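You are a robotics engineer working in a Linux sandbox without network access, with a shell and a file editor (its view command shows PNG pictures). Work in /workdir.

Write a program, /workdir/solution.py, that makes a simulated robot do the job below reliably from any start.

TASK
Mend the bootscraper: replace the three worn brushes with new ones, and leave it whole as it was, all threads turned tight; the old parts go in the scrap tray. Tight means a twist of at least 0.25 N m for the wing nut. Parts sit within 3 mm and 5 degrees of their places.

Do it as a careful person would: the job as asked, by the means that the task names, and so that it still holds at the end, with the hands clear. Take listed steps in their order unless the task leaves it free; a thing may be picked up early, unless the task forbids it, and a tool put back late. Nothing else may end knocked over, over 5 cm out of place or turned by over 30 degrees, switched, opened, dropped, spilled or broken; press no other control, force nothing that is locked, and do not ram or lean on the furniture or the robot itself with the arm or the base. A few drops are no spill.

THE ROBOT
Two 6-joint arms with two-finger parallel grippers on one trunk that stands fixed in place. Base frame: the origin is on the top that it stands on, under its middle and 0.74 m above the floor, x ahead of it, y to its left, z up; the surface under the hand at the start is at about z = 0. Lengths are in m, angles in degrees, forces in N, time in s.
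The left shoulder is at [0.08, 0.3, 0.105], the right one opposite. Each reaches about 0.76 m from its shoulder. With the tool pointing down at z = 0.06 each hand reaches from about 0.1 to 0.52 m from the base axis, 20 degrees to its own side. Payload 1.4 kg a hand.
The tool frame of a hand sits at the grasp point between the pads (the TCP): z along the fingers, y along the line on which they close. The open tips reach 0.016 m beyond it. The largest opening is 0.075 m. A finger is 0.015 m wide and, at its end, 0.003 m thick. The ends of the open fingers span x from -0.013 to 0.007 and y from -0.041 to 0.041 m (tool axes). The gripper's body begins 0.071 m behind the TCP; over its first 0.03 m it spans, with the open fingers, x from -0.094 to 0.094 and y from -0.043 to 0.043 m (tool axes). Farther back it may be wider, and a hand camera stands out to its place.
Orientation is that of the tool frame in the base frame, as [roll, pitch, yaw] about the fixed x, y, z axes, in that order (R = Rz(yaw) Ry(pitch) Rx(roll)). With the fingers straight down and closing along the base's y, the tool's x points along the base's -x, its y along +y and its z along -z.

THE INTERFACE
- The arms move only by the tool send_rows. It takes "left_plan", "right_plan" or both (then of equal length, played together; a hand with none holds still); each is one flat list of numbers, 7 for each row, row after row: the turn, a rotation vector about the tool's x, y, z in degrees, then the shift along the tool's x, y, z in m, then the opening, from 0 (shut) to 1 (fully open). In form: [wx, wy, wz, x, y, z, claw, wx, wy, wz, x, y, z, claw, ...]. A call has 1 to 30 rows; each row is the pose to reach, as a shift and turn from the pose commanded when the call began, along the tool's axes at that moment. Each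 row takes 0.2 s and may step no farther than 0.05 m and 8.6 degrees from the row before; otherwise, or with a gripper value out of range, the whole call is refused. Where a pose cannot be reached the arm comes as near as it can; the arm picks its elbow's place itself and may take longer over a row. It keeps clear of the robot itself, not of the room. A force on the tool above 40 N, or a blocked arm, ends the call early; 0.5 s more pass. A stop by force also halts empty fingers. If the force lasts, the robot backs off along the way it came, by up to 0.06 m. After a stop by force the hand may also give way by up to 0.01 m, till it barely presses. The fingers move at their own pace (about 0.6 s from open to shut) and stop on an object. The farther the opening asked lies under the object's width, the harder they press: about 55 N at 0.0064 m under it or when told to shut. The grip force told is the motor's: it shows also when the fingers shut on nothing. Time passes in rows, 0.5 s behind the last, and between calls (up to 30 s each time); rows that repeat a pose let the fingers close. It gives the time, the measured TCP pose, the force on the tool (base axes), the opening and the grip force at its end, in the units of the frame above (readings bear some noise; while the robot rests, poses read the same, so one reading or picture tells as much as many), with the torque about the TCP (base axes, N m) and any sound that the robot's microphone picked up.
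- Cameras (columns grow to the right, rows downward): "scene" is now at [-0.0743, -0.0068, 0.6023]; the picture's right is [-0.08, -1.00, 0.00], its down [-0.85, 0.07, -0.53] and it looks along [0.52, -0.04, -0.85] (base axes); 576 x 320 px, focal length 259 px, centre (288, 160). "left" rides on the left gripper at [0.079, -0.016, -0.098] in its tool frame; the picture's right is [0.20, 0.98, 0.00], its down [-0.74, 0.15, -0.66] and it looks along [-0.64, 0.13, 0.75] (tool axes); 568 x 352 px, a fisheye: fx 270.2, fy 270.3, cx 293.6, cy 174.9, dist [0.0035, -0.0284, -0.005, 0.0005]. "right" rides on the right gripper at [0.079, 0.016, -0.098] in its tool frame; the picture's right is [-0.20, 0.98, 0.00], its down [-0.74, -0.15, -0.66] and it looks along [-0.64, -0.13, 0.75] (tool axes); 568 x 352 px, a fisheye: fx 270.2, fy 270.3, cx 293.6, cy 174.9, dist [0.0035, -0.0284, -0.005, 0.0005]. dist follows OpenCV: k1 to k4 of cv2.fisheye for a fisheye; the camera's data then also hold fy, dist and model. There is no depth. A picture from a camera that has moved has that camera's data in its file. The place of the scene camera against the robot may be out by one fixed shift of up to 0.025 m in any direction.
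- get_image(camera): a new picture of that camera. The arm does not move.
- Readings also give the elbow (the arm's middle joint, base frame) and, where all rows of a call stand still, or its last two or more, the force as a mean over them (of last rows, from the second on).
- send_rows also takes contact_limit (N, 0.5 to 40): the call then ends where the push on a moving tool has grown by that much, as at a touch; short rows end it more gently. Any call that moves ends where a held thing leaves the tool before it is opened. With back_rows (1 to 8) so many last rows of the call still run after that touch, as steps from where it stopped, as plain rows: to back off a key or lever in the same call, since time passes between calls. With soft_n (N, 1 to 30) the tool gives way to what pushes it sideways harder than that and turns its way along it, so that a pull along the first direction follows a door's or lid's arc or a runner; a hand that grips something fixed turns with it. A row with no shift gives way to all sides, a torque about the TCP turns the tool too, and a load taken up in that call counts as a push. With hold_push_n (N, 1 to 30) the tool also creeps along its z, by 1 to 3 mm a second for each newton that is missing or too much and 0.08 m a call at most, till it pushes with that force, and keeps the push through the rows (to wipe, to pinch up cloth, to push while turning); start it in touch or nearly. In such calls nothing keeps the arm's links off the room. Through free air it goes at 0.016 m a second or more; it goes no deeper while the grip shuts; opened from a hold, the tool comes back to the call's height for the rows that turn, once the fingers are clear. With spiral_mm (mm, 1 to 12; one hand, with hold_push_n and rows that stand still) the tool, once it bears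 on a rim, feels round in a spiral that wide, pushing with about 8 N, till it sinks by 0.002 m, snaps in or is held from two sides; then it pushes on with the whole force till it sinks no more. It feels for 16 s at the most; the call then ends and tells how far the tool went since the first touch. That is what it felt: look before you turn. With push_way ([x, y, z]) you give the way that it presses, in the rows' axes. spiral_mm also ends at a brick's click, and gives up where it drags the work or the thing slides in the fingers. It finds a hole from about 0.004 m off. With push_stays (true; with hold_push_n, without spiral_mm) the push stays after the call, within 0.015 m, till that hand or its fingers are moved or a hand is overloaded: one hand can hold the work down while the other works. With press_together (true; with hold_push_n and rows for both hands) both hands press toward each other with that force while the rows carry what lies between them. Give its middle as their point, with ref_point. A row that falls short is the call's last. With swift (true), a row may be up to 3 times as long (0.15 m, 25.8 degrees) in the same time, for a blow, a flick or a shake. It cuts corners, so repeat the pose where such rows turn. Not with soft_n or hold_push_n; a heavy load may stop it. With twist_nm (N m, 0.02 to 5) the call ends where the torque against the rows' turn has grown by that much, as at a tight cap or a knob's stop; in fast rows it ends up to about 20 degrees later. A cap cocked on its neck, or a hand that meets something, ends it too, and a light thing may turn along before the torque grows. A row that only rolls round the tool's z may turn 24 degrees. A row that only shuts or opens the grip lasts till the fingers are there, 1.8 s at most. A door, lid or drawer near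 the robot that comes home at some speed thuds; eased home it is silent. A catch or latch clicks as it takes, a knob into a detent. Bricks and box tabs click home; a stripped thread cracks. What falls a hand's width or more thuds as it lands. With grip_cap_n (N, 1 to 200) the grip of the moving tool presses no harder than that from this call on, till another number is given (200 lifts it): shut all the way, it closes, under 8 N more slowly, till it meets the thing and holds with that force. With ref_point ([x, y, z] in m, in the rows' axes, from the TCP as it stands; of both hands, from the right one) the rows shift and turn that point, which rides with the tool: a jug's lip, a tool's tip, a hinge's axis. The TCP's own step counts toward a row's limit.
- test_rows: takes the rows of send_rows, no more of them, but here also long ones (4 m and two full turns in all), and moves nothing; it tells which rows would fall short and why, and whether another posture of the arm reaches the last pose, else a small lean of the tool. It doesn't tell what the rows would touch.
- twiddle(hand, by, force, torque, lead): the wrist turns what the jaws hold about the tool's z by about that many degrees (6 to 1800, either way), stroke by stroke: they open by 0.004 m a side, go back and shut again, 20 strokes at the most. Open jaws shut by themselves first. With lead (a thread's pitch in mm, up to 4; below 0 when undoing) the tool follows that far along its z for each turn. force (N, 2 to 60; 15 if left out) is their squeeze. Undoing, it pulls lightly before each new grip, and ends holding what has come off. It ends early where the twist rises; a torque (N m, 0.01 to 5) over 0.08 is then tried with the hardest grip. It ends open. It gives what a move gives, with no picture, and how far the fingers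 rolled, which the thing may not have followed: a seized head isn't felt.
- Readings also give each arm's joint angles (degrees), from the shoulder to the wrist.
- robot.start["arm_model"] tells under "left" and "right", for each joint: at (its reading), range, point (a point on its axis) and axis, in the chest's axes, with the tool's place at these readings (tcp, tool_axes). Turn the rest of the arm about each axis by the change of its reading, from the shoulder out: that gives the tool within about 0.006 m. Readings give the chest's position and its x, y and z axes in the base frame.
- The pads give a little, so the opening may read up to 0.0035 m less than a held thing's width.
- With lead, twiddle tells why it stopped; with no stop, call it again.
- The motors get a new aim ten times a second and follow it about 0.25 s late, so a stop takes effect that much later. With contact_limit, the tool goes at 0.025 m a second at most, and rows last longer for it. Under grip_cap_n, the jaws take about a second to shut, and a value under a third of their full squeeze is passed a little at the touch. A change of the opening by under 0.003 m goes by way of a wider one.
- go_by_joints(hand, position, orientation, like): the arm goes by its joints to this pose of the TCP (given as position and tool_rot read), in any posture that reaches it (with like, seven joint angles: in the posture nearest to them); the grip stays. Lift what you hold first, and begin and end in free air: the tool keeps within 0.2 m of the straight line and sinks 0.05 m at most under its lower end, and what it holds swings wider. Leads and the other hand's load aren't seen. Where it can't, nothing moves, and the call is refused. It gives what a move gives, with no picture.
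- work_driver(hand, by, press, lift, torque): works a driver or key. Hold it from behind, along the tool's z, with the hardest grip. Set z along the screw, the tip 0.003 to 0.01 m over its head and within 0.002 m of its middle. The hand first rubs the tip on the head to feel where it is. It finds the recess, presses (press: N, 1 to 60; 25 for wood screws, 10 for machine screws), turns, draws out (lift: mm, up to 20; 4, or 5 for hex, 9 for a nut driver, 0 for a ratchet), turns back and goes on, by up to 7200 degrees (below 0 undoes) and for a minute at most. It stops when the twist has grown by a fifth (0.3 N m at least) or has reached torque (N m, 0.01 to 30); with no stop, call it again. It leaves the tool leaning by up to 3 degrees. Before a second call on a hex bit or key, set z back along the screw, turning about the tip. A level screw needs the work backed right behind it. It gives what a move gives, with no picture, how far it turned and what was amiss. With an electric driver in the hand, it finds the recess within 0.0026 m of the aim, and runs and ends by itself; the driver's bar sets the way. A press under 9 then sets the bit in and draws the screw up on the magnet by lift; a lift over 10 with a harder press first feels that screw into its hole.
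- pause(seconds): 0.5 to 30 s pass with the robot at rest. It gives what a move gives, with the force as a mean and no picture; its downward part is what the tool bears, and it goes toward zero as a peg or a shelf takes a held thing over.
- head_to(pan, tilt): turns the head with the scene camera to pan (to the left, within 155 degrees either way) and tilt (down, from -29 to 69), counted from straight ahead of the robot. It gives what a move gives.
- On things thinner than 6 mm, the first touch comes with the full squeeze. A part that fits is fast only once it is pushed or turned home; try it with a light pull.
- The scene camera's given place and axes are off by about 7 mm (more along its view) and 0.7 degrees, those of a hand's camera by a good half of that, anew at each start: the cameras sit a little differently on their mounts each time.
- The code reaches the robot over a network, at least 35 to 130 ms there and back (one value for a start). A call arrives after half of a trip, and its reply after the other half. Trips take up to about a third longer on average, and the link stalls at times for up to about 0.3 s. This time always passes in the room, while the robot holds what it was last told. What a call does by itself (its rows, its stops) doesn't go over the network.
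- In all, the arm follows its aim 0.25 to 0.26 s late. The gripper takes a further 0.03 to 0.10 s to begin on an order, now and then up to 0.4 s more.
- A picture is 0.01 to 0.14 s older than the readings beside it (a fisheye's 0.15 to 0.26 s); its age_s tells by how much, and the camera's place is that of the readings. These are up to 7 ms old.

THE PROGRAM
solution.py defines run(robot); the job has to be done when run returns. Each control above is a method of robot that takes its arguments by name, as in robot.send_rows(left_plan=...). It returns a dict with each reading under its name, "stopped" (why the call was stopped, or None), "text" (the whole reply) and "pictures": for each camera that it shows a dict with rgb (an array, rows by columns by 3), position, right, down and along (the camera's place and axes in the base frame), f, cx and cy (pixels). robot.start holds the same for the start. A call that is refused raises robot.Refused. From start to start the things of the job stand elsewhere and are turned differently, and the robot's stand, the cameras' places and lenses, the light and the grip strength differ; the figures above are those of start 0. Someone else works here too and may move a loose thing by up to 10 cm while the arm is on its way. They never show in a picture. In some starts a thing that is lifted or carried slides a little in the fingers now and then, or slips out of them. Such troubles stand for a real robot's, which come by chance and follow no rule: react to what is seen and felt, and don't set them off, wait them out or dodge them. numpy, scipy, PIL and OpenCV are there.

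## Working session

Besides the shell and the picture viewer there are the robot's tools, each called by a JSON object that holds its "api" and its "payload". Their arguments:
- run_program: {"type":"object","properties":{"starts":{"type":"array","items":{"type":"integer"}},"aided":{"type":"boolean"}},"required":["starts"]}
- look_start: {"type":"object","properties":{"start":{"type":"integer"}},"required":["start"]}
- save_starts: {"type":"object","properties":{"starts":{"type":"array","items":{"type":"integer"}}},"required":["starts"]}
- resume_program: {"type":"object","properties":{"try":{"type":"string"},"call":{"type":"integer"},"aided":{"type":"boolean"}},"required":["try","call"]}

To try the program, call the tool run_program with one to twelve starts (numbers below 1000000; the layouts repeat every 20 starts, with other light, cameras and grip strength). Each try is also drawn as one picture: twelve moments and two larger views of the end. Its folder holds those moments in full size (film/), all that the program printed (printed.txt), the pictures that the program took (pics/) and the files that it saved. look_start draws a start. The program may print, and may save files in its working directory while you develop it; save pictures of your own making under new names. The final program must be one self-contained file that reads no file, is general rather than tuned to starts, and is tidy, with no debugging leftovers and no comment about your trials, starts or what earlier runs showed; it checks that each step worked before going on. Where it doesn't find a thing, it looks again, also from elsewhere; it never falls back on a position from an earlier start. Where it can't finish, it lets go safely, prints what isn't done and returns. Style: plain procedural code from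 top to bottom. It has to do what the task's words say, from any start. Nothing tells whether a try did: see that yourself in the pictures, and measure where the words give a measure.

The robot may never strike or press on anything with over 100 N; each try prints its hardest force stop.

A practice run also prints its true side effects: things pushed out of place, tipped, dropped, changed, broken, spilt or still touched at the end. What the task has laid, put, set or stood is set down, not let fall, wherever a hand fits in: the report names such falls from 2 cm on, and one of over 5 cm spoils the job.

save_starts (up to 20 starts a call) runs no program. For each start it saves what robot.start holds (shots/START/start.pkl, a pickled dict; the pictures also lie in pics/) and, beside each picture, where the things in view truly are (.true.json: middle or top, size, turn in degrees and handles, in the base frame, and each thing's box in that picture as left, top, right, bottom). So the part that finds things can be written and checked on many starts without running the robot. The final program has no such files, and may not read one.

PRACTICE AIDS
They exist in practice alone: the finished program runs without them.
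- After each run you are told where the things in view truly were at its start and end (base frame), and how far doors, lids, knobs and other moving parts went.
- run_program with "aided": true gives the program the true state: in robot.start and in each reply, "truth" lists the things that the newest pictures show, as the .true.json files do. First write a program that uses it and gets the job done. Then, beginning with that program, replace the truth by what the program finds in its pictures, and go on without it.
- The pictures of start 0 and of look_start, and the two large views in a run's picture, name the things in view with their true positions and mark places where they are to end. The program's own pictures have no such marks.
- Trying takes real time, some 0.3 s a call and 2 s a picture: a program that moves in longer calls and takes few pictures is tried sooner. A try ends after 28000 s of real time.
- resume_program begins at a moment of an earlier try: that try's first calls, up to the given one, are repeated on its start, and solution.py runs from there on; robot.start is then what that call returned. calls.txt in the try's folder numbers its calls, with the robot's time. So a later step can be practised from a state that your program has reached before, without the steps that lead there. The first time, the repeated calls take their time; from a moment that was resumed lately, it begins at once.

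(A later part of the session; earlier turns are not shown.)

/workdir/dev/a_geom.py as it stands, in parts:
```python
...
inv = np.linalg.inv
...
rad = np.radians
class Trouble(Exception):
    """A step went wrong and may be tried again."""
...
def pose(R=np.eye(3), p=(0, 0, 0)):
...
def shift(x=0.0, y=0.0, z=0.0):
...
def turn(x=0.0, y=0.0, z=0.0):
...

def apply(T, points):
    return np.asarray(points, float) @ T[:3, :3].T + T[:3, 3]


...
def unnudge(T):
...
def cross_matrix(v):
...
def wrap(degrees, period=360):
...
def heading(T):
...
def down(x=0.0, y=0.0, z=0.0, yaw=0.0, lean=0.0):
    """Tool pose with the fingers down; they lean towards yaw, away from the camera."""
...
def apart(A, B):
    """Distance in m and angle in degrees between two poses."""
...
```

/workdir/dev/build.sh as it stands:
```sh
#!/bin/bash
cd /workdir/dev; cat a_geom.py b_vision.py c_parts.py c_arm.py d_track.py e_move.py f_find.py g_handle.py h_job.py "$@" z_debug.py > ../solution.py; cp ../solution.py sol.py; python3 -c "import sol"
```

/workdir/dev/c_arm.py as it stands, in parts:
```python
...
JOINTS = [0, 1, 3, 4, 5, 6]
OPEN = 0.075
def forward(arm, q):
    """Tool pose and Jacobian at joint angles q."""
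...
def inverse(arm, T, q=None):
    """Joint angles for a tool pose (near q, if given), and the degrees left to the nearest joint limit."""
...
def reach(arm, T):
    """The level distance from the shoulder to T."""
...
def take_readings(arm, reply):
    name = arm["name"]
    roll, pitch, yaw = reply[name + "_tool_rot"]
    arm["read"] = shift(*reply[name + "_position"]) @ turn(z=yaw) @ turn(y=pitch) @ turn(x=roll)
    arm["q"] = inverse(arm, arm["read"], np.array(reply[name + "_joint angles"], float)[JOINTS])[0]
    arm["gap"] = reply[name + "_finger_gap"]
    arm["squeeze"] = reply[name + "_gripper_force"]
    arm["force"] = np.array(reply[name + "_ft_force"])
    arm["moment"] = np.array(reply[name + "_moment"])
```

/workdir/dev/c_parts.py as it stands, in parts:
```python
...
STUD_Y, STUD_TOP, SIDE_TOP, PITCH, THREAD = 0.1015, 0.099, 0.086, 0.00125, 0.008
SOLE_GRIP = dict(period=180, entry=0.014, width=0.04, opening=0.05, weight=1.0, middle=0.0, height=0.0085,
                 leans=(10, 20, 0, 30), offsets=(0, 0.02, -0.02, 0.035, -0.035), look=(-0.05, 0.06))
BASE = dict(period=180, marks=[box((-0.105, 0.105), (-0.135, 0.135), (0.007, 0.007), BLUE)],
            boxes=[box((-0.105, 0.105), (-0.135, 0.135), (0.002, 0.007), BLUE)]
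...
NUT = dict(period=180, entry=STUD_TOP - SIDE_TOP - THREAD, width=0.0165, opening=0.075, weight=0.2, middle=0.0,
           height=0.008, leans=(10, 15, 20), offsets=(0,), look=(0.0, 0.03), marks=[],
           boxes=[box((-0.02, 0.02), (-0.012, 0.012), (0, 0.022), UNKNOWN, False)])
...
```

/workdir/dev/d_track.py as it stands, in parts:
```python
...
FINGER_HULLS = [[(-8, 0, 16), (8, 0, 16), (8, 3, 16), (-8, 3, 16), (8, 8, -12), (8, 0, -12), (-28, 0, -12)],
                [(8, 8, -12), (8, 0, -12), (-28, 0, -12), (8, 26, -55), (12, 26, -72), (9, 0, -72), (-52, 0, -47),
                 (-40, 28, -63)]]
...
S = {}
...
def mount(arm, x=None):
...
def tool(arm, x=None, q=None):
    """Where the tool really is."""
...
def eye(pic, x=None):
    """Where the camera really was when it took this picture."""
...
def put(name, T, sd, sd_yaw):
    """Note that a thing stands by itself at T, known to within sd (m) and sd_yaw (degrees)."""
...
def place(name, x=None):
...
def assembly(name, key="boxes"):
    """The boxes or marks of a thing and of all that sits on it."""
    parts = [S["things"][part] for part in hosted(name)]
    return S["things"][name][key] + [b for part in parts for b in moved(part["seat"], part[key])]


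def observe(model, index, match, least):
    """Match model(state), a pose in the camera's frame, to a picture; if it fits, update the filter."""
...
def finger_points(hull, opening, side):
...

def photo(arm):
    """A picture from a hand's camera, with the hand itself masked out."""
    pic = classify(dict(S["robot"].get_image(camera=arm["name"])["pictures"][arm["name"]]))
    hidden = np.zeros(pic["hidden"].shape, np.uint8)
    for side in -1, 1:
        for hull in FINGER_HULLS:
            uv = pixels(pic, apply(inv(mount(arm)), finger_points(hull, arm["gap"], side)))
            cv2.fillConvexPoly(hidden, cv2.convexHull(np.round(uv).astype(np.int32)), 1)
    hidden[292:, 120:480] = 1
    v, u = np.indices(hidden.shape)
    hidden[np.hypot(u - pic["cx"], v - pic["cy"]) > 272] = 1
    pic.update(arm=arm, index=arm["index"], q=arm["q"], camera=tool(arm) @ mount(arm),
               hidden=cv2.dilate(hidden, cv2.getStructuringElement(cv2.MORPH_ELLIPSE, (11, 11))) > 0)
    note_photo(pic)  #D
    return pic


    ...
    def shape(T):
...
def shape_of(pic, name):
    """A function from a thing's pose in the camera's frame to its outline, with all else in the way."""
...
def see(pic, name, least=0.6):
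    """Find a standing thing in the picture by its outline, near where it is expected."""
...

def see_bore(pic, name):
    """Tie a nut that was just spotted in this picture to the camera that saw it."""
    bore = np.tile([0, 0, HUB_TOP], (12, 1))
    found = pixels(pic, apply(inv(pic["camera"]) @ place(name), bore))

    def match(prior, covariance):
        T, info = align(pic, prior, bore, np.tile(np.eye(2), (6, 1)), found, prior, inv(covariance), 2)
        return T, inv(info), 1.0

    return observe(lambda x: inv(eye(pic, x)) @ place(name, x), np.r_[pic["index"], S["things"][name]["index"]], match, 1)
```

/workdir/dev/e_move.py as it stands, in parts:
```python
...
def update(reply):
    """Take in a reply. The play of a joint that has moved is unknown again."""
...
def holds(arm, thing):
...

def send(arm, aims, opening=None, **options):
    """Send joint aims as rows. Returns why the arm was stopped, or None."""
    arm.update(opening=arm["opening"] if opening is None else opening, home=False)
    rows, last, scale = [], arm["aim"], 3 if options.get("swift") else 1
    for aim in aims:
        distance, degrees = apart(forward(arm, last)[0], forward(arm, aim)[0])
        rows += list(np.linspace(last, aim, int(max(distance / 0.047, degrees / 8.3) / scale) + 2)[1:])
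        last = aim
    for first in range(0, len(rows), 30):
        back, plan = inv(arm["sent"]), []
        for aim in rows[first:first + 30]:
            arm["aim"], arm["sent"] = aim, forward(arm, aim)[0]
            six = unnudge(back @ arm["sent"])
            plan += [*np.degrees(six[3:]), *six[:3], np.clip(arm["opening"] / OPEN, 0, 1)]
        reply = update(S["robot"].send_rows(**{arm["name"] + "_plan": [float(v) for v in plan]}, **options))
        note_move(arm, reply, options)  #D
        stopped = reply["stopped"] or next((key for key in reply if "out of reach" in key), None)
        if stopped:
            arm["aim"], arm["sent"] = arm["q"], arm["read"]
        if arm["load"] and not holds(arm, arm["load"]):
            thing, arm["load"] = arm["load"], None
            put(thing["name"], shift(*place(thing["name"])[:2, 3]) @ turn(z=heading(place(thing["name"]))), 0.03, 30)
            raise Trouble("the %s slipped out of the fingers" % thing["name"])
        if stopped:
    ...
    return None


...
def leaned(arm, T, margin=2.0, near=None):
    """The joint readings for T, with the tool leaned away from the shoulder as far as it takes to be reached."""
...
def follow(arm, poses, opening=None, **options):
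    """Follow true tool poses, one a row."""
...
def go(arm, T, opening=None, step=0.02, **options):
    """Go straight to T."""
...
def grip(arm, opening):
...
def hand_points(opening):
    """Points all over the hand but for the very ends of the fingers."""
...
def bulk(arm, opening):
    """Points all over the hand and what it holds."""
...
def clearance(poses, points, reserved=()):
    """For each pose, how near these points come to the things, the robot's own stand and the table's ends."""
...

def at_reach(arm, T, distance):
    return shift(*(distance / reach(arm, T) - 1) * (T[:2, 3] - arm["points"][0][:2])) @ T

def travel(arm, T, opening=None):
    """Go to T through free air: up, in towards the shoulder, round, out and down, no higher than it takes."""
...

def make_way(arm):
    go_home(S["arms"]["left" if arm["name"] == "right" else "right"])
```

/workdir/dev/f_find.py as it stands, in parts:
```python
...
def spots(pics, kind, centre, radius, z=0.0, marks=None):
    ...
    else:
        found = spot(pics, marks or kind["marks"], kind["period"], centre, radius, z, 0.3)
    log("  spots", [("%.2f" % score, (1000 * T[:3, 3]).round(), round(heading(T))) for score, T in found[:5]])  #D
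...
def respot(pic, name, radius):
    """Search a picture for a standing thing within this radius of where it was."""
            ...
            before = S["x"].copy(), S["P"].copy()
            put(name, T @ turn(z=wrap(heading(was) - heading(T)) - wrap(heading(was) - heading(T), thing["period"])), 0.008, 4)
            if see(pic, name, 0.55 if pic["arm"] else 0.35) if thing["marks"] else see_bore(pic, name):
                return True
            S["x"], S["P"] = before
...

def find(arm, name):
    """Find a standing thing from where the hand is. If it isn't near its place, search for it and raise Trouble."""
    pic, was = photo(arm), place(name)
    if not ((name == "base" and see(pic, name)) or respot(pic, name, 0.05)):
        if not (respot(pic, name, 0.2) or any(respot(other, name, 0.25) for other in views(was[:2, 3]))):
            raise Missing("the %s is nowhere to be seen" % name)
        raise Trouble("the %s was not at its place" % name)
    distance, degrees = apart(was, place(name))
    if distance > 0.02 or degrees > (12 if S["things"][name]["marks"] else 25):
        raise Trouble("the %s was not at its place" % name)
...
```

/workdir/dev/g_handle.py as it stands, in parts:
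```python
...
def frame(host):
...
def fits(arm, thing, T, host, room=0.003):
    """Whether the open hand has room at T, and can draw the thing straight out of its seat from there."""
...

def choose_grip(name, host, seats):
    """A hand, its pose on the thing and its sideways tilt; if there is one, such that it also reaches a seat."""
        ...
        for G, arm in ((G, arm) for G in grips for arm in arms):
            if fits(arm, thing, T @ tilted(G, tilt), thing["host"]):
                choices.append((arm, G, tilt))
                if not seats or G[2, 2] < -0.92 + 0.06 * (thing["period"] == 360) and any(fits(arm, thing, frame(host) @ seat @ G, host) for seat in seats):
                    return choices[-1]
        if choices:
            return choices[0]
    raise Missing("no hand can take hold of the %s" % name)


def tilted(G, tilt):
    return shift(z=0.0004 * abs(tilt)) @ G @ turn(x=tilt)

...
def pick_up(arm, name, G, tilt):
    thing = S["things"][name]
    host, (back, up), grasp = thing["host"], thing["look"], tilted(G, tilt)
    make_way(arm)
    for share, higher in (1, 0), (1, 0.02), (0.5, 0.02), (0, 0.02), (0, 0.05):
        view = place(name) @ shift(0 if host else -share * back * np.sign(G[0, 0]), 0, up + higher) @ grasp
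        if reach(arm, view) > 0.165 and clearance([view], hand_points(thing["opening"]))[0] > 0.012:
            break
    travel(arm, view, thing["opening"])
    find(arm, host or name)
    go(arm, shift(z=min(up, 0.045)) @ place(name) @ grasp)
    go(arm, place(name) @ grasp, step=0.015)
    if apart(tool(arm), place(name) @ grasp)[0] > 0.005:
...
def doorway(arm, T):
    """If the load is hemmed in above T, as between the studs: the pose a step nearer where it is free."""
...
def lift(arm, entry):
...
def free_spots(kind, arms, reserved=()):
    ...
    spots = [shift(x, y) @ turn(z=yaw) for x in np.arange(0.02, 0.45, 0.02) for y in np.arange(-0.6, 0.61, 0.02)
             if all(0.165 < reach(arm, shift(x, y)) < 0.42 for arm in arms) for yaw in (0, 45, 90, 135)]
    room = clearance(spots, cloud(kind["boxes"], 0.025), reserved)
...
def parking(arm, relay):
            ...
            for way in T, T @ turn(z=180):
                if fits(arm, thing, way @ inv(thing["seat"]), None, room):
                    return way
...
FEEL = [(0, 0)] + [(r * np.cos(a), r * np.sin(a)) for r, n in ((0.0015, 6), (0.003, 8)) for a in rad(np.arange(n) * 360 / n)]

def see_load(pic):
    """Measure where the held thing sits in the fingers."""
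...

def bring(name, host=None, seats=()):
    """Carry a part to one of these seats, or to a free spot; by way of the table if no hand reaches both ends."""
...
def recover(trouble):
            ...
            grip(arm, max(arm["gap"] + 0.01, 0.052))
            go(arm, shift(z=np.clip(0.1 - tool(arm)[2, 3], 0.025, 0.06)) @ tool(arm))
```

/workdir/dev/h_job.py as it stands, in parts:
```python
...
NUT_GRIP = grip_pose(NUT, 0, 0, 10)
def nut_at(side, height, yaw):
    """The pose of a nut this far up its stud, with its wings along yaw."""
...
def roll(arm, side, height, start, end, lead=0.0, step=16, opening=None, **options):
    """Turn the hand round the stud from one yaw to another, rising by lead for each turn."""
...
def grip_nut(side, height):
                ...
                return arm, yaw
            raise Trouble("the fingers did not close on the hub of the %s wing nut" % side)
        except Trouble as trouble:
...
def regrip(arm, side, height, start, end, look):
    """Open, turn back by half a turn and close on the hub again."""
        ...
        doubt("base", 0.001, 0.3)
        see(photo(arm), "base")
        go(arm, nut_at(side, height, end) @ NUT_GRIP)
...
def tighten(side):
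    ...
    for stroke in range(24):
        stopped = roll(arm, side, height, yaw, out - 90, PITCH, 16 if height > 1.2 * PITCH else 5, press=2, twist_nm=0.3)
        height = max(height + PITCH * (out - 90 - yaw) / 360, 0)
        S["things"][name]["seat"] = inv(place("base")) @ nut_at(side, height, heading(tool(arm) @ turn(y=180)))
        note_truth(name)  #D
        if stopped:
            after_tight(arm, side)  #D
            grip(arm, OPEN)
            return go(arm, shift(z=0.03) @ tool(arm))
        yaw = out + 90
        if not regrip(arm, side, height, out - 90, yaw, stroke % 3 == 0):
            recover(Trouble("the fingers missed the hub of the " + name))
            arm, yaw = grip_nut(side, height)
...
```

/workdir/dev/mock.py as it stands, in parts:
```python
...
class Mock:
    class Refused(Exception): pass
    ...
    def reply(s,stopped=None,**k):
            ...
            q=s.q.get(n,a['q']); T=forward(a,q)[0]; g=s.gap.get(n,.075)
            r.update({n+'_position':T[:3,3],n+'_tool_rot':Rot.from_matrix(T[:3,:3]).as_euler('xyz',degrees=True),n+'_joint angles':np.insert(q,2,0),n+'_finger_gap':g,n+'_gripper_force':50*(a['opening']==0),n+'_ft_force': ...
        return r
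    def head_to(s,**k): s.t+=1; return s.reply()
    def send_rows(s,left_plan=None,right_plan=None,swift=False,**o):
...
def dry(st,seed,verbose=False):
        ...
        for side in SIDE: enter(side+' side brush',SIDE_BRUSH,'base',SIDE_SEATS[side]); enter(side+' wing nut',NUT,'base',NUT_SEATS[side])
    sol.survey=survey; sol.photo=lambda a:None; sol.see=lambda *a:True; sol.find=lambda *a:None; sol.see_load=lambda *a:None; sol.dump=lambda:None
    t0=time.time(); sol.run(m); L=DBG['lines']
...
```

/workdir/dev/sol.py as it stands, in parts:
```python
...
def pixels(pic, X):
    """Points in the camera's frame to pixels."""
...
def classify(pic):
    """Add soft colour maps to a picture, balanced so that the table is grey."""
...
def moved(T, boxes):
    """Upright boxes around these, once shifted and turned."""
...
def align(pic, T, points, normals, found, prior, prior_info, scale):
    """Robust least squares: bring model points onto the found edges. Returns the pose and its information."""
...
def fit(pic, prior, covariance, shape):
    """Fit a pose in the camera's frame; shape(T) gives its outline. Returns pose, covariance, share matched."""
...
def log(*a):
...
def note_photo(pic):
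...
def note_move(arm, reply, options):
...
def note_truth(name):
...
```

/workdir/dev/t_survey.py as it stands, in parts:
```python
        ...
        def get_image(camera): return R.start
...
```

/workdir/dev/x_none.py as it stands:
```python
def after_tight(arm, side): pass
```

View /workdir/pics/m.png

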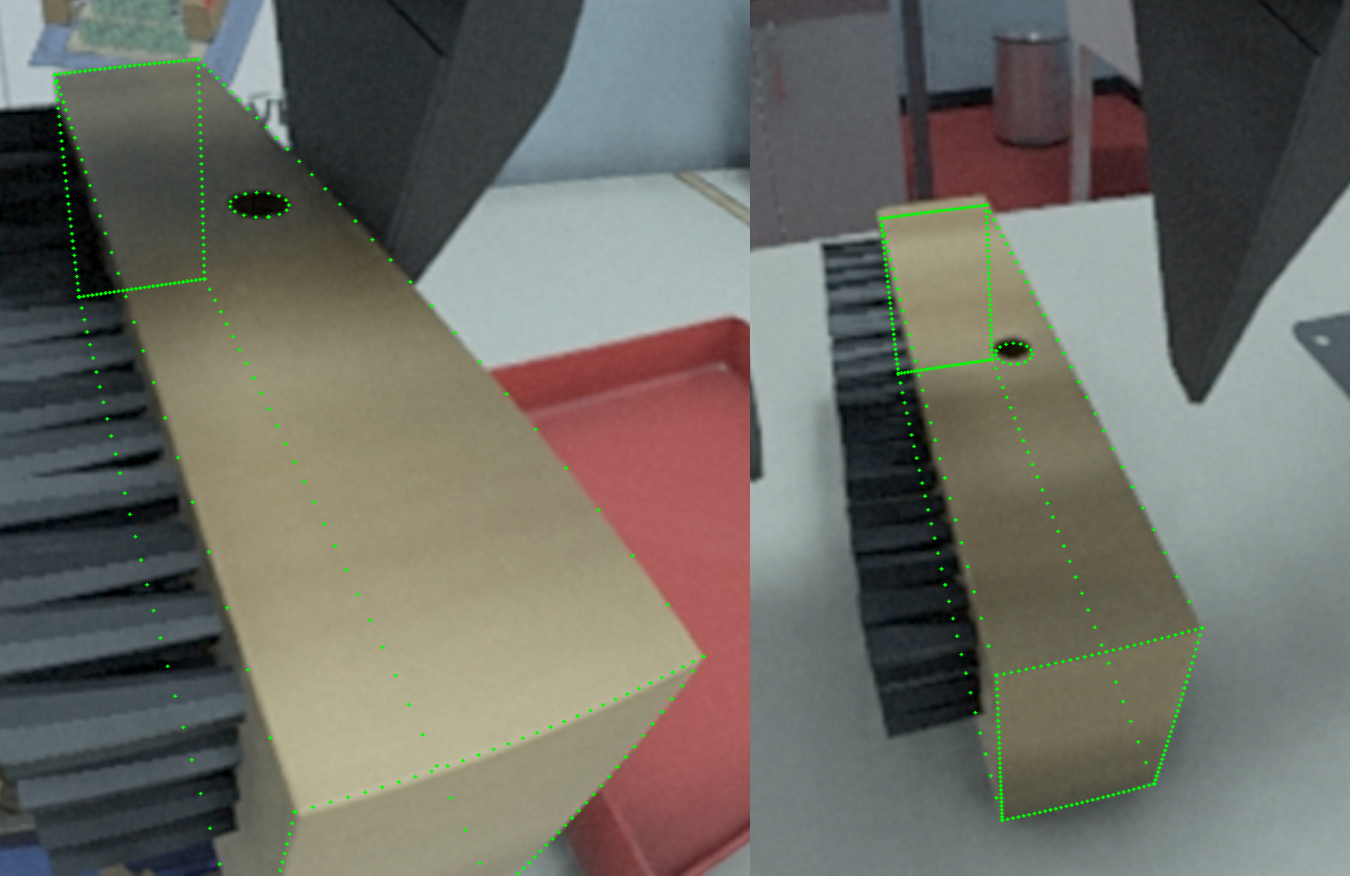

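```bash
cd /workdir/dev; mkdir -p old/v2; cp [a-hz]_*.py old/v2/
python3 - <<'EOF'
import re
def sub(f,a,b,n=1):
    s=open(f).read(); assert s.count(a)>=1,(f,a); open(f,'w').write(s.replace(a,b) if n==0 else s.replace(a,b,n))

# ---- d_track
sub('d_track.py','''def photo(arm):
    """A picture from a hand's camera, with the hand itself masked out."""
    pic = classify(dict(S["robot"].get_image(camera=arm["name"])["pictures"][arm["name"]]))
    hidden = np.zeros(pic["hidden"].shape, np.uint8)
    for side in -1, 1:
        for hull in FINGER_HULLS:
            uv = pixels(pic, apply(inv(mount(arm)), finger_points(hull, arm["gap"], side)))
            cv2.fillConvexPoly(hidden, cv2.convexHull(np.round(uv).astype(np.int32)), 1)
    hidden[292:, 120:480] = 1
    v, u = np.indices(hidden.shape)
    hidden[np.hypot(u - pic["cx"], v - pic["cy"]) > 272] = 1
    pic.update(arm=arm, index=arm["index"], q=arm["q"], camera=tool(arm) @ mount(arm),
               hidden=cv2.dilate(hidden, cv2.getStructuringElement(cv2.MORPH_ELLIPSE, (11, 11))) > 0)
    note_photo(pic)  #D
    return pic
''','''def masked(arm, pic, opening):
    """A picture from this hand's camera, with the hand itself masked out."""
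    hidden = np.zeros(pic["rgb"].shape[:2], np.uint8)
    for side in -1, 1:
        for hull in FINGER_HULLS:
            uv = pixels(pic, apply(inv(mount(arm)), finger_points(hull, opening, side)))
            cv2.fillConvexPoly(hidden, cv2.convexHull(np.round(uv).astype(np.int32)), 1)
    hidden[292:, 120:480] = 1
    v, u = np.indices(hidden.shape)
    hidden[np.hypot(u - pic["cx"], v - pic["cy"]) > 272] = 1
    return dict(pic, arm=arm, index=arm["index"], q=arm["q"], camera=tool(arm) @ mount(arm),
                hidden=cv2.dilate(hidden, cv2.getStructuringElement(cv2.MORPH_ELLIPSE, (11, 11))) > 0)


def photo(arm):
    pic = masked(arm, classify(dict(S["robot"].get_image(camera=arm["name"])["pictures"][arm["name"]])), arm["gap"])
    note_photo(pic)  #D
    return pic
''')
s=open('d_track.py').read(); i=s.index('def see_bore')
open('d_track.py','w').write(s[:i]+'''def tie(pic, name, sd, sd_yaw):
    """Tie a thing that was just spotted in this picture to the camera that saw it."""
    info = np.diag(np.r_[sd, sd, 1, 1, 1, rad(sd_yaw)] ** -2.0)
    observe(lambda x: inv(eye(pic, x)) @ place(name, x), np.r_[pic["index"], S["things"][name]["index"]],
            lambda prior, covariance: (prior, inv(inv(covariance) + info), 1.0), 1)


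def see_load(pic):
    """Measure where the held brush sits in the fingers."""
    arm = pic["arm"]
    prior, sd = inv(mount(arm)) @ arm["load"]["seat"], np.r_[0.005, 0.001, 0.004, 0.012, 0.08, 0.012]
    T, after, share = fit(pic, prior, np.diag(sd ** 2), shape_of(pic, arm["load"]["name"]))
    change = unnudge(inv(prior) @ T)  #D
    log("  load %.2f" % share, (1000 * change[:3]).round(1), np.degrees(change[3:]).round(1), "sd", (1000 * np.sqrt(np.diag(after))[:3]).round(1))  #D
    if share > 0.6:
        arm["load"]["seat"] = mount(arm) @ T
''')
sub('d_track.py','''    return S["things"][name][key] + [b for part in parts for b in moved(part["seat"], part[key])]''',
'''    return S["things"][name][key] + [(*b[:3], b[3] and part["period"] == 360)
                                     for part in parts for b in moved(part["seat"], part[key])]''')

# ---- e_move
sub('e_move.py','''def send(arm, aims, opening=None, **options):''','''def plan_for(arm, aims):
    rows = [unnudge(inv(arm["sent"]) @ forward(arm, aim)[0]) for aim in aims]
    claw = np.clip(arm["opening"] / OPEN, 0, 1)
    return {arm["name"] + "_plan": [float(v) for row in rows for v in (*np.degrees(row[3:]), *row[:3], claw)]}


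def settle(arm):
    """Make the pose where the arm is its commanded pose."""
    position, orientation, angles = arm["told"]
    try:
        update(S["robot"].go_by_joints(hand=arm["name"], position=position, orientation=orientation, like=angles))
        arm["aim"] = inverse(arm, pose_from(position, orientation), arm["q"])[0]
        arm["sent"] = forward(arm, arm["aim"])[0]
    except S["robot"].Refused as why:
        log("REFUSED", why)  #D
        pass


def send(arm, aims, opening=None, **options):''')
sub('e_move.py','''        back, plan = inv(arm["sent"]), []
        for aim in rows[first:first + 30]:
            arm["aim"], arm["sent"] = aim, forward(arm, aim)[0]
            six = unnudge(back @ arm["sent"])
            plan += [*np.degrees(six[3:]), *six[:3], np.clip(arm["opening"] / OPEN, 0, 1)]
        reply = update(S["robot"].send_rows(**{arm["name"] + "_plan": [float(v) for v in plan]}, **options))
        note_move(arm, reply, options)  #D
''','''        reply = update(S["robot"].send_rows(**plan_for(arm, rows[first:first + 30]), **options))
        arm["aim"] = rows[first:first + 30][-1]
        arm["sent"] = forward(arm, arm["aim"])[0]
        note_move(arm, reply, options)  #D
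''')
sub('e_move.py','''            arm["aim"], arm["sent"] = arm["q"], arm["read"]
        if arm["load"] and''','''            arm["aim"], arm["sent"] = arm["q"], arm["read"]
        if stopped and not reply["stopped"]:
            settle(arm)
        if arm["load"] and''')
sub('e_move.py','''def at_reach(''','''def allowed(arm, poses):
    """Whether the robot's own check lets the arm pass through these poses."""
    make_way(arm)
    stops = [arm["aim"], *(leaned(arm, T) for T in poses)]
    path = [q for a, b in zip(stops, stops[1:]) for q in np.linspace(a, b, 7)[1:]]
    text = S["robot"].test_rows(**plan_for(arm, path))["text"]
    log("  TEST", (1000 * poses[-1][:3, 3]).round(), text[:300])  #D
    return "every row is in reach" in text


def at_reach(''')
sub('c_arm.py','''    roll, pitch, yaw = reply[name + "_tool_rot"]
    arm["read"] = shift(*reply[name + "_position"]) @ turn(z=yaw) @ turn(y=pitch) @ turn(x=roll)
''','''    arm["told"] = [[float(v) for v in reply[name + key]] for key in ("_position", "_tool_rot", "_joint angles")]
    arm["read"] = pose_from(*arm["told"][:2])
''')
sub('c_arm.py','''np.array(reply[name + "_joint angles"], float)[JOINTS])[0]''','''np.array(arm["told"][2])[JOINTS])[0]''')
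sub('a_geom.py','''def apply(''','''def pose_from(position, angles):
    return shift(*position) @ turn(z=angles[2]) @ turn(y=angles[1]) @ turn(x=angles[0])


def apply(''')

# ---- f_find
sub('f_find.py','''centre, radius, z, 0.3)''','''centre, radius, z, kind.get("least", 0.3))''')
sub('c_parts.py','BASE = dict(period=180, marks','BASE = dict(period=180, least=0.2, marks')
sub('f_find.py','''thing["period"])), 0.008, 4)
            if see(pic, name, 0.55 if pic["arm"] else 0.35) if thing["marks"] else see_bore(pic, name):
                return True''','''thing["period"])), 0.1, 30)
            tie(pic, name, 0.01 if thing["marks"] else 0.0005, 4)
            if not thing["marks"] or see(pic, name, 0.55 if pic["arm"] else 0.35):
                return True''')
sub('f_find.py','''def find(arm, name):
    """Find a standing thing from where the hand is. If it isn't near its place, search for it and raise Trouble."""
    pic, was = photo(arm), place(name)
''','''def lookouts(arm, name, goal, opening):
    """Poses near goal for looking at a thing, those first that tell best where goal lies on it."""
    thing, points, options = S["things"][name], bulk(arm, opening), []
    pic = masked(arm, S["robot"].start["pictures"][arm["name"]], opening)
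    lever = np.c_[np.eye(3), -cross_matrix(apply(inv(place(name)), goal[:3, 3]))]
    offsets = [(back, aside, up) for back in (0, 0.04, 0.08, 0.12, 0.16) for aside in (0, 0.06, -0.06)
               for up in (0.03, 0.07, 0.11)]
    for back, aside, up in offsets:
        T = shift(*goal[:3, 3]) @ turn(z=heading(goal @ turn(y=180))) @ down(-back, aside, up)
        T = pose(goal[:3, :3], T[:3, 3]) if not thing["marks"] else T
        if not 0.16 < reach(arm, T) < 0.6 or T[2, 3] > 0.2:
            continue
        try:
            pic["q"] = leaned(arm, T)
        except Trouble:
            continue
        T = tool(arm, q=pic["q"])
        if clearance([T], points)[0] < 0.008 or apply(T, points)[:, 2].min() < 0.015:
            continue
        cost = apart(T, goal)[0] / 150
        if thing["marks"]:
            seen = inv(eye(pic)) @ place(name)
            edges, normals, colours = shape_of(pic, name)(seen)
            edges, normals = (part[colours == thing["boxes"][0][2]] for part in (edges, normals))
            info = align(pic, seen, edges, normals, pixels(pic, apply(seen, edges)), seen, np.diag([1e4] * 3 + [1e3] * 3), 1)[1]
            cost += np.sqrt(np.trace(lever @ inv(info) @ lever.T))
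        options.append((cost, T, (back, aside, up)))
    options.sort(key=lambda option: option[0])
    log("  lookouts", [("%.1f" % (1000 * o[0]), o[2]) for o in options[:3]])  #D
    return [option[1] for option in options]


def find(arm, name, goal, opening=None):
    """Go and find a thing on which the hand is to work at goal. If it is not near its place, raise Trouble."""
    make_way(arm)
    view = next((T for T in lookouts(arm, name, goal, opening or arm["gap"]) if allowed(arm, [T])), shift(z=0.08) @ goal)
    travel(arm, view, opening)
    pic, was = photo(arm), place(name)
    if arm["load"] and arm["load"]["marks"]:
        see_load(pic)
''')
sub('f_find.py','''    if not ((name == "base" and see(pic, name)) or respot(pic, name, 0.05)):''','''    if not ((name in ("base", "tray") and see(pic, name, 0.65)) or respot(pic, name, 0.05)):''')
sub('f_find.py','''        raise Trouble("the %s was not at its place" % name)
    return pic
''','''        raise Trouble("the %s was not at its place" % name)
''')
sub('f_find.py','''(12 if S["things"][name]["marks"] else 25)''','''(12 if S["things"][name]["marks"] else 35)''')

# ---- g_handle
sub('g_handle.py','''            if fits(arm, thing, T @ tilted(G, tilt), thing["host"]):
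                choices.append((arm, G, tilt))
                if not seats or G[2, 2] < -0.92 + 0.06 * (thing["period"] == 360) and any(fits(arm, thing, frame(host) @ seat @ G, host) for seat in seats):
                    return choices[-1]
        if choices:
            return choices[0]
''','''            if fits(arm, thing, T @ tilted(G, tilt), thing["host"]):
                direct = not seats or G[2, 2] < -0.92 + 0.06 * (thing["period"] == 360) and any(
                    fits(arm, thing, frame(host) @ seat @ G, host) for seat in seats)
                choices.append((arm, G, tilt))
                if direct and can_descend(arm, T @ tilted(G, tilt)):
                    return choices[-1]
        for arm, G, tilt in choices:
            if can_descend(arm, T @ tilted(G, tilt)):
                return arm, G, tilt
        choices = []
''')
sub('g_handle.py','''def choose_grip(''','''def can_descend(arm, T):
    return allowed(arm, [shift(z=0.06) @ T, T])


def choose_grip(''')
sub('g_handle.py','''    host, (back, up), grasp = thing["host"], thing["look"], tilted(G, tilt)
    make_way(arm)
    for share, higher in (1, 0), (1, 0.02), (0.5, 0.02), (0, 0.02), (0, 0.05):
        view = place(name) @ shift(0 if host else -share * back * np.sign(G[0, 0]), 0, up + higher) @ grasp
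        if reach(arm, view) > 0.165 and clearance([view], hand_points(thing["opening"]))[0] > 0.012:
            break
    travel(arm, view, thing["opening"])
    find(arm, host or name)
    go(arm, shift(z=min(up, 0.045)) @ place(name) @ grasp)
''','''    host, grasp = thing["host"], tilted(G, tilt)
    find(arm, host or name, place(name) @ grasp, thing["opening"])
    travel(arm, shift(z=thing["hover"]) @ place(name) @ grasp)
    if thing["marks"]:
        see(photo(arm), host or name, 0.75)
''')
sub('c_parts.py',', look=(-0.05, 0.06)',', hover=0.05',0)
sub('c_parts.py','look=(0.0, 0.03)','hover=0.03')
sub('c_parts.py','height=0.008, leans','height=0.009, leans')
sub('g_handle.py','''0.165 < reach(arm, shift(x, y))''','''0.18 < reach(arm, shift(x, y))''')
sub('g_handle.py','''                if fits(arm, thing, way @ inv(thing["seat"]), None, room):''','''                if fits(arm, thing, way @ inv(thing["seat"]), None, room) and can_descend(arm, way @ inv(thing["seat"])):''')
s=open('g_handle.py').read(); i=s.index('def see_load'); j=s.index('def bring')
open('g_handle.py','w').write(s[:i]+'''def feel_in(arm, goal, entry):
    """Try the way into the seat, at goal and then round about it."""
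    depth = min(entry, 0.012)
    for dx, dy in FEEL:
        go(arm, shift(dx, dy, entry + 0.005) @ goal, step=0.008)
        note_truth(arm["load"]["name"])  #D
        go(arm, shift(dx, dy, entry - depth) @ goal, step=0.005, press=1)
        note_truth(arm["load"]["name"])  #D
        log("  sunk %.1f" % (1000 * (goal[2, 3] + entry - tool(arm)[2, 3])))  #D
        if tool(arm)[2, 3] < goal[2, 3] + entry - 0.6 * depth:
            return True
        go(arm, shift(dx, dy, entry + 0.012) @ goal)
    return False


def set_down(arm, host, seat):
    """Lower the held thing onto the table or into its seat till it bears there, and let go."""
    thing = arm["load"]
    entry = thing["entry"] if host == "base" else 0.0
    above = shift(z=0.045 if host == "tray" else entry + 0.018)
    if host:
        find(arm, host, shift(z=entry) @ frame(host) @ seat @ inv(thing["seat"]))
    goal = frame(host) @ seat @ inv(thing["seat"])
    door = doorway(arm, above @ goal)
    travel(arm, above @ goal if door is None else door)
    if host == "base":
        see(photo(arm), host, 0.75)
        goal = frame(host) @ seat @ inv(thing["seat"])
    if door is not None:
        go(arm, above @ goal, step=0.012)
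    if not entry or feel_in(arm, goal, entry):
        go(arm, goal, step=0.01, press=4)
    note_truth(thing["name"])  #D
    log("  short %.1f" % (1000 * (tool(arm)[2, 3] - goal[2, 3])))  #D
    if tool(arm)[2, 3] > goal[2, 3] + (0.004 if entry else 0.012):
        lift(arm, entry)
        raise Trouble("the %s did not go down into its place" % thing["name"])
    let_go(arm)
    if host:
        thing.update(host=host, seat=seat)
    note_truth(thing["name"])  #D
    go(arm, shift(z=thing["hover"]) @ tool(arm), step=0.015)
    photo(arm)  #D
    note_truth(thing["name"])  #D


def let_go(arm):
    """Stop pressing, then open the fingers a little."""
    thing, arm["load"] = arm["load"], None
    T = place(thing["name"])
    put(thing["name"], shift(*T[:2, 3]) @ turn(z=heading(T)), 0.003, 3)
    go(arm, shift(z=0.0005) @ tool(arm))
    grip(arm, thing["width"] + 0.012)


'''+s[j:])
sub('g_handle.py','''            go(arm, shift(z=np.clip(0.1 - tool(arm)[2, 3], 0.025, 0.06)) @ tool(arm))
''','''            go(arm, shift(z=np.clip(0.1 - tool(arm)[2, 3], 0.025, 0.06)) @ tool(arm))
        if not arm["home"]:
            settle(arm)
''')

# ---- h_job
sub('h_job.py','''    make_way(arm)
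    for attempt in range(9):
        yaw = out + wrap(heading(place(side + " wing nut")) + 60 * attempt - out, 180)
        try:
            for aside in (-np.sign(yaw - out) * 70, 0) if attempt == 0 else (0,):
                travel(arm, nut_at(side, height + 0.03, yaw + aside) @ NUT_GRIP, OPEN)
                find(arm, "base")
            go(arm, nut_at(side, height, yaw) @ NUT_GRIP, step=0.01)
            grip(arm, 0)
            if holds(arm, NUT):
                return arm, yaw
            raise''','''    yaw = out + wrap(heading(place(side + " wing nut")) - out, 180)
    for _ in range(9):
        try:
            find(arm, "base", nut_at(side, height, out) @ NUT_GRIP, OPEN)
            travel(arm, nut_at(side, height + NUT["hover"], yaw) @ NUT_GRIP)
            see(photo(arm), "base", 0.75)
            go(arm, nut_at(side, height, yaw) @ NUT_GRIP, step=0.01)
            grip(arm, 0)
            if holds(arm, NUT):
                return arm, yaw
            yaw = out + wrap(yaw + 60 - out, 180)
            raise''')
sub('h_job.py','see(photo(arm), "base")','see(photo(arm), "base", 0.75)')
sub('h_job.py','''        stopped = roll(arm, side, height, yaw, out - 90, PITCH, 16 if height > 1.2 * PITCH else 5, press=2, twist_nm=0.3)
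        height = max(height + PITCH * (out - 90 - yaw) / 360, 0)
        S["things"][name]["seat"] = inv(place("base")) @ nut_at(side, height, heading(tool(arm) @ turn(y=180)))
        note_truth(name)  #D
        if stopped:
            after_tight(arm, side)  #D
            grip(arm, OPEN)
            return go(arm, shift(z=0.03) @ tool(arm))
        yaw = out + 90
        if not regrip(arm, side, height, out - 90, yaw, stroke % 3 == 0):
''','''        stopped = roll(arm, side, height, yaw, out - 90, PITCH, 16 if height > PITCH else 6.5, press=2, twist_nm=0.4)
        end = out + wrap(heading(tool(arm) @ turn(y=180)) - out)
        height = max(height + PITCH * (end - yaw) / 360, 0)
        S["things"][name]["seat"] = inv(place("base")) @ nut_at(side, height, end)
        note_truth(name)  #D
        if stopped:
            follow(arm, [nut_at(side, height, end - more) @ NUT_GRIP for more in (3, 6, 9, 9)])
            twist = arm["moment"][2]
            log("  TWIST", twist, "h %.1f" % (1000 * height))  #D
            note_truth(name)  #D
            go(arm, tool(arm))
            if twist > 0.45:
                grip(arm, OPEN)
                return go(arm, shift(z=0.03) @ tool(arm))
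        yaw = end + 180 if end < out - 80 else end
        if not regrip(arm, side, height, end, yaw, stroke % 3 == 0):
''')
sub('h_job.py','''            raise Trouble("the fingers did not close on the hub''','''            raise Trouble("the fingers did not close on the hub''')
sub('mock.py','''    def head_to(s,**k)''','''    def test_rows(s,**k): return dict(text='every row is in reach')
    def go_by_joints(s,**k): raise s.Refused()
    def head_to(s,**k)''')
sub('mock.py',"sol.photo=lambda a:None; sol.see=lambda *a:True; sol.find=lambda *a:None;","sol.photo=lambda a:None; sol.see=lambda *a:True; sol.respot=lambda *a:True;")
sub('mock.py',"n+'_moment':[0,0,0]","n+'_moment':[0,0,.6]")
EOF
cat x_none.py; ./build.sh x_none.py && time python3 mock.py 0 0 3 17 && grep -E "STEP|lookouts" /tmp/mock_0.txt | cut -c1-150 | head -70
```

```text
def after_tight(arm, side): pass
start 0 t 419 cpu 35 leaf 51 elbow 131 spare [2.8, 8.5, 8.9, 8.9] | rs:r15 ls:r15 wb:r10 wb:r10 wb:r10 nb:l10 nb:r10 nb:l10 nb:r10 nb:l10 ls:r15 lw:r10 rs:r15 rw:r10 []
start 3 t 410 cpu 35 leaf 37 elbow 347 spare [3.1, 3.5, 3.6, 3.7] | rs:l15 ls:l15 wb:r20 wb:l10 wb:r10 wb:l10 nb:l10 nb:l10 nb:l10/5 ls:l15 lw:l10 rs:l15 rw:l10 []
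start 17 t 378 cpu 29 leaf 23 elbow 156 spare [2.8, 3.3, 3.7, 6.3] | rs:r15 ls:l15 wb:r10 wb:r10 wb:r10 nb:l10 nb:l10 nb:l10 ls:l15 lw:l10 rs:r15 rw:r10 []
STEP 1 call 8 unscrew ('right',) cpu 1
  lookouts [('3.0', (0.12, 0, 0.03)), ('3.2', (0.08, -0.06, 0.03)), ('3.3', (0.16, 0, 0.03))]
STEP 2 call 20 bring ('right wing nut',) cpu 2
STEP 3 call 26 bring ('right side brush',) cpu 3
  lookouts [('3.1', (0.16, -0.06, 0.03)), ('3.1', (0.12, -0.06, 0.07)), ('3.3', (0.16, -0.06, 0.07))]
STEP 4 call 39 unscrew ('left',) cpu 5
  lookouts [('5.5', (0.12, -0.06, 0.07)), ('5.6', (0.16, -0.06, 0.03)), ('5.7', (0.16, -0.06, 0.07))]
STEP 5 call 51 bring ('left wing nut',) cpu 6
STEP 6 call 57 bring ('left side brush',) cpu 7
  lookouts [('2.9', (0.12, 0.06, 0.03)), ('3.0', (0.12, 0, 0.03)), ('3.1', (0.08, 0.06, 0.07))]
STEP 7 call 70 bring ('worn brush 1', 'tray') cpu 9
  lookouts [('2.0', (0.08, 0.06, 0.03)), ('2.4', (0.08, 0.06, 0.07)), ('2.5', (0.12, 0.06, 0.07))]
  lookouts [('1.1', (0.04, 0, 0.03)), ('2.0', (0, -0.06, 0.07)), ('2.1', (0.08, -0.06, 0.07))]
STEP 8 call 85 bring ('worn brush 2', 'tray') cpu 11
  lookouts [('2.0', (0.12, -0.06, 0.03)), ('2.1', (0.16, -0.06, 0.03)), ('2.1', (0.16, -0.06, 0.07))]
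  lookouts [('1.3', (0.08, 0.06, 0.07)), ('1.3', (0.04, -0.06, 0.03)), ('1.4', (0.04, 0, 0.07))]
STEP 9 call 102 bring ('worn brush 3', 'tray') cpu 14
  lookouts [('2.1', (0.12, 0, 0.03)), ('2.3', (0.16, 0, 0.07)), ('2.4', (0.12, 0, 0.07))]
  lookouts [('1.1', (0.04, 0, 0.03)), ('1.9', (0.08, 0.06, 0.07)), ('1.9', (0.12, 0, 0.07))]
STEP 10 call 118 bring ('new brush 1', 'base') cpu 16
  lookouts [('4.3', (0.04, 0, 0.07)), ('4.7', (0.12, 0, 0.03)), ('4.8', (0.08, 0, 0.07))]
  lookouts [('3.5', (0.04, -0.06, 0.03)), ('4.1', (0.08, -0.06, 0.03)), ('4.2', (0.04, -0.06, 0.07))]
  lookouts [('4.0', (0.08, 0.06, 0.11)), ('4.0', (0.16, -0.06, 0.03)), ('4.0', (0.16, 0, 0.07))]
STEP 11 call 149 bring ('new brush 2', 'base') cpu 19
  lookouts [('1.8', (0, -0.06, 0.03)), ('1.9', (0.04, -0.06, 0.03)), ('2.4', (0, -0.06, 0.07))]
  lookouts [('4.4', (0.08, -0.06, 0.03)), ('4.9', (0.08, -0.06, 0.07)), ('5.0', (0.12, 0, 0.03))]
  lookouts [('3.8', (0.12, 0, 0.11)), ('4.1', (0.12, 0.06, 0.07)), ('4.3', (0.16, 0, 0.11))]
STEP 12 call 181 bring ('new brush 3', 'base') cpu 23
  lookouts [('1.8', (0, -0.06, 0.03)), ('1.9', (0.04, -0.06, 0.03)), ('2.5', (0, -0.06, 0.07))]
  lookouts [('3.5', (0.08, -0.06, 0.03)), ('3.8', (0.12, -0.06, 0.03)), ('4.7', (0.12, 0, 0.11))]
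STEP 13 call 198 bring ('left side brush', 'base') cpu 26
  lookouts [('0.9', (0.04, 0, 0.03)), ('1.3', (0.04, 0, 0.07)), ('1.4', (0.08, 0, 0.03))]
  lookouts [('9.0', (0.16, -0.06, 0.03)), ('9.1', (0.12, -0.06, 0.03)), ('9.3', (0.08, -0.06, 0.03))]
STEP 14 call 215 bring ('left wing nut', 'base') cpu 27
  lookouts [('0.2', (0, 0, 0.03)), ('0.3', (0.04, 0, 0.03)), ('0.5', (0, 0, 0.07))]
  lookouts [('4.9', (0.12, -0.06, 0.03)), ('5.0', (0.16, -0.06, 0.03)), ('5.1', (0.16, -0.06, 0.07))]
STEP 15 call 231 tighten ('left',) cpu 30
  lookouts [('5.7', (0.12, -0.06, 0.07)), ('5.8', (0.16, -0.06, 0.03)), ('5.8', (0.16, -0.06, 0.07))]
STEP 16 call 250 bring ('right side brush', 'base') cpu 31
  lookouts [('0.9', (0.04, 0, 0.03)), ('1.4', (0.04, 0, 0.07)), ('1.5', (0.08, 0, 0.03))]
  lookouts [('13.4', (0.16, 0.06, 0.03)), ('13.5', (0.12, 0.06, 0.03)), ('13.5', (0.16, 0, 0.03))]
STEP 17 call 266 bring ('right wing nut', 'base') cpu 32
  lookouts [('0.2', (0, 0, 0.03)), ('0.3', (0.04, 0, 0.03)), ('0.4', (0, -0.06, 0.03))]
  lookouts [('3.7', (0.08, 0.06, 0.03)), ('3.7', (0.12, 0.06, 0.07)), ('3.8', (0.12, -0.06, 0.03))]
STEP 18 call 282 tighten ('right',) cpu 34
  lookouts [('3.2', (0.12, 0, 0.03)), ('3.3', (0.08, -0.06, 0.03)), ('3.4', (0.16, 0, 0.03))]
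real	1m39.634s
user	1m39.348s
sys	0m0.444s
```

```bash
cd /workdir/dev; python3 - <<'EOF'
s=open('f_find.py').read(); i=s.index('def lookouts'); j=s.index('def find')
open('f_find.py','w').write(s[:i]+'''def vagueness(pic, name, goal):
    """How ill a picture taken from there would tell where goal lies on a thing (m)."""
    seen, own = inv(eye(pic)) @ place(name), S["things"][name]["boxes"][0][2]
    edges, normals, colours = shape_of(pic, name)(seen)
    edges, normals = edges[colours == own], normals[colours == own]
    prior_info = np.diag(np.r_[0.01, 0.01, 0.005, 0.015, 0.015, 0.04] ** -2.0)
    info = align(pic, seen, edges, normals, pixels(pic, apply(seen, edges)), seen, prior_info, 1)[1]
    lever = np.c_[np.eye(3), -cross_matrix(apply(inv(place(name)), goal[:3, 3]))]
    return np.sqrt(np.trace(lever @ inv(info) @ lever.T))


def lookouts(arm, name, goal, opening):
    """Poses near goal for looking at a thing, best first."""
    points, options = bulk(arm, opening), []
    pic = masked(arm, S["robot"].start["pictures"][arm["name"]], opening)
    level = shift(*goal[:3, 3]) @ turn(z=heading(goal @ turn(y=180)))
    views = [level @ down(-back, aside, up, yaw, -10) for back in (0, 0.06, 0.12, 0.18) for up in (0.03, 0.08)
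             for aside in (0, 0.07, -0.07, 0.14, -0.14) for yaw in (0, 30, -30)]
    for T in sorted(views, key=lambda T: apart(T, goal)):
        cost = apart(T, goal)[0] / 150 + apart(T, goal)[1] / 80000
        if not 0.15 < reach(arm, T) < 0.55 or T[2, 3] > 0.2 or len(options) > 2 and cost + 0.001 > min(options)[0]:
            continue
        try:
            pic["q"] = leaned(arm, T)
        except Trouble:
            continue
        T = tool(arm, q=pic["q"])
        if clearance([T], points)[0] > 0.008 and apply(T, points)[:, 2].min() > 0.015:
            options.append((cost + vagueness(pic, name, goal), len(options), T))
    log("  lookouts", len(options), [("%.1f" % (1000 * o[0]), (1000 * (inv(level) @ o[2])[:3, 3]).round(), round(heading(inv(level) @ o[2] @ turn(y=180)))) for o in sorted(options)[:2]])  #D
    return [T for _, _, T in sorted(options)]


'''+s[j:])
s=open('f_find.py').read()
s=s.replace('''    view = next((T for T in lookouts(arm, name, goal, opening or arm["gap"]) if allowed(arm, [T])), shift(z=0.08) @ goal)
    travel(arm, view, opening)''','''    options = lookouts(arm, name, goal, opening or arm["gap"]) if S["things"][name]["marks"] else []
    travel(arm, next((T for T in options[:12] if allowed(arm, [T])), shift(z=S["things"][name].get("hover", 0.08)) @ goal), opening)''')
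open('f_find.py','w').write(s)
EOF
./build.sh x_none.py && time python3 mock.py 0 0 && grep -E "STEP|lookouts" /tmp/mock_0.txt | cut -c1-150 | head -70
```

```text
start 0 t 448 cpu 59 leaf 9 elbow 133 spare [-2.3, 8.5, 8.5, 8.9] | rs:r15 ls:r15 wb:r10 wb:r10 wb:r10 nb:l10 nb:r10 nb:l10 nb:r10 nb:l10 ls:r15 lw:r10 rs:r15 rw:r10 []
STEP 1 call 8 unscrew ('right',) cpu 1
  lookouts 120 [('3.1', array([-60.,  -0.,  30.]), 0), ('3.2', array([-60., -70.,  30.]), 30)]
STEP 2 call 20 bring ('right wing nut',) cpu 4
STEP 3 call 26 bring ('right side brush',) cpu 5
  lookouts 84 [('3.2', array([ -60., -140.,   30.]), 30), ('3.2', array([-120.,  -70.,   30.]), 30)]
STEP 4 call 39 unscrew ('left',) cpu 8
  lookouts 120 [('3.7', array([-60., 140.,  30.]), -29), ('3.8', array([-120.,  -70.,   30.]), 0)]
STEP 5 call 51 bring ('left wing nut',) cpu 12
STEP 6 call 57 bring ('left side brush',) cpu 13
  lookouts 96 [('3.0', array([-60.,  -0.,  30.]), 0), ('3.2', array([-60., 140.,  30.]), -28)]
STEP 7 call 70 bring ('worn brush 1', 'tray') cpu 17
  lookouts 58 [('2.6', array([-60.,  70.,  80.]), 0), ('2.8', array([ -60., -140.,   80.]), -1)]
  lookouts 3 [('1.8', array([-0., -0., 80.]), -30), ('2.9', array([-0., -0., 80.]), 31)]
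STEP 8 call 85 bring ('worn brush 2', 'tray') cpu 19
  lookouts 34 [('2.4', array([-60.,   0.,  80.]), 30), ('2.5', array([-120.,  -70.,   80.]), 0)]
  lookouts 3 [('1.9', array([-0., -0., 80.]), -30), ('2.2', array([-0., -0., 80.]), 30)]
STEP 9 call 102 bring ('worn brush 3', 'tray') cpu 22
  lookouts 31 [('2.3', array([-60.,  70.,  30.]), -30), ('2.6', array([-120.,    0.,   30.]), 0)]
  lookouts 4 [('1.8', array([-60.,  -0.,  80.]), 0), ('2.2', array([-0., -0., 80.]), -30)]
STEP 10 call 118 bring ('new brush 1', 'base') cpu 24
  lookouts 13 [('2.7', array([ -0., -70.,  80.]), 0), ('3.4', array([ -0., -70.,  30.]), 0)]
  lookouts 13 [('2.1', array([ -0., -70.,  30.]), 30), ('2.6', array([-60., -70.,  30.]), -30)]
  lookouts 39 [('2.5', array([-60., 140.,  30.]), 0), ('2.6', array([-60.,  70.,  80.]), 0)]
STEP 11 call 149 bring ('new brush 2', 'base') cpu 28
  lookouts 21 [('2.1', array([-0., 70., 30.]), -30), ('2.1', array([ -0., -70.,  30.]), 30)]
  lookouts 11 [('2.1', array([ -0., -70.,  30.]), 30), ('3.4', array([-60., -70.,  30.]), 0)]
  lookouts 55 [('2.7', array([ -60., -140.,   30.]), 30), ('2.7', array([-60.,   0.,  80.]), -30)]
STEP 12 call 181 bring ('new brush 3', 'base') cpu 33
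  lookouts 23 [('2.1', array([-0., 70., 30.]), -29), ('2.1', array([ -0., -70.,  30.]), 30)]
  lookouts 50 [('2.6', array([-60., -70.,  30.]), 0), ('2.8', array([-60.,  -0.,  80.]), 30)]
STEP 13 call 198 bring ('left side brush', 'base') cpu 37
  lookouts 3 [('1.6', array([-60.,   0.,  30.]), 0), ('2.1', array([-0.,  0., 30.]), 0)]
  lookouts 59 [('5.2', array([-60., 140.,  30.]), -27), ('5.4', array([-60., -70.,  30.]), 1)]
STEP 14 call 215 bring ('left wing nut', 'base') cpu 41
  lookouts 120 [('3.8', array([-120.,  -70.,   30.]), -1), ('4.0', array([-180.,  -70.,   30.]), -1)]
STEP 15 call 230 tighten ('left',) cpu 46
  lookouts 120 [('3.8', array([-60., 140.,  30.]), -29), ('3.8', array([-120.,  -70.,   30.]), 0)]
STEP 16 call 249 bring ('right side brush', 'base') cpu 50
  lookouts 3 [('1.7', array([-60.,  -0.,  30.]), 0), ('2.0', array([-0., -0., 80.]), 0)]
  lookouts 51 [('5.5', array([ -0., 140.,  30.]), -28), ('5.6', array([-60., 140.,  30.]), -29)]
STEP 17 call 265 bring ('right wing nut', 'base') cpu 53
  lookouts 108 [('3.2', array([-0.,  0., 30.]), 0), ('3.3', array([-60.,  -0.,  30.]), 30)]
STEP 18 call 280 tighten ('right',) cpu 56
  lookouts 120 [('3.2', array([-0.,  0., 30.]), 30), ('3.2', array([-60.,  -0.,  30.]), 0)]
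real	0m59.774s
user	0m59.746s
sys	0m0.208s
```

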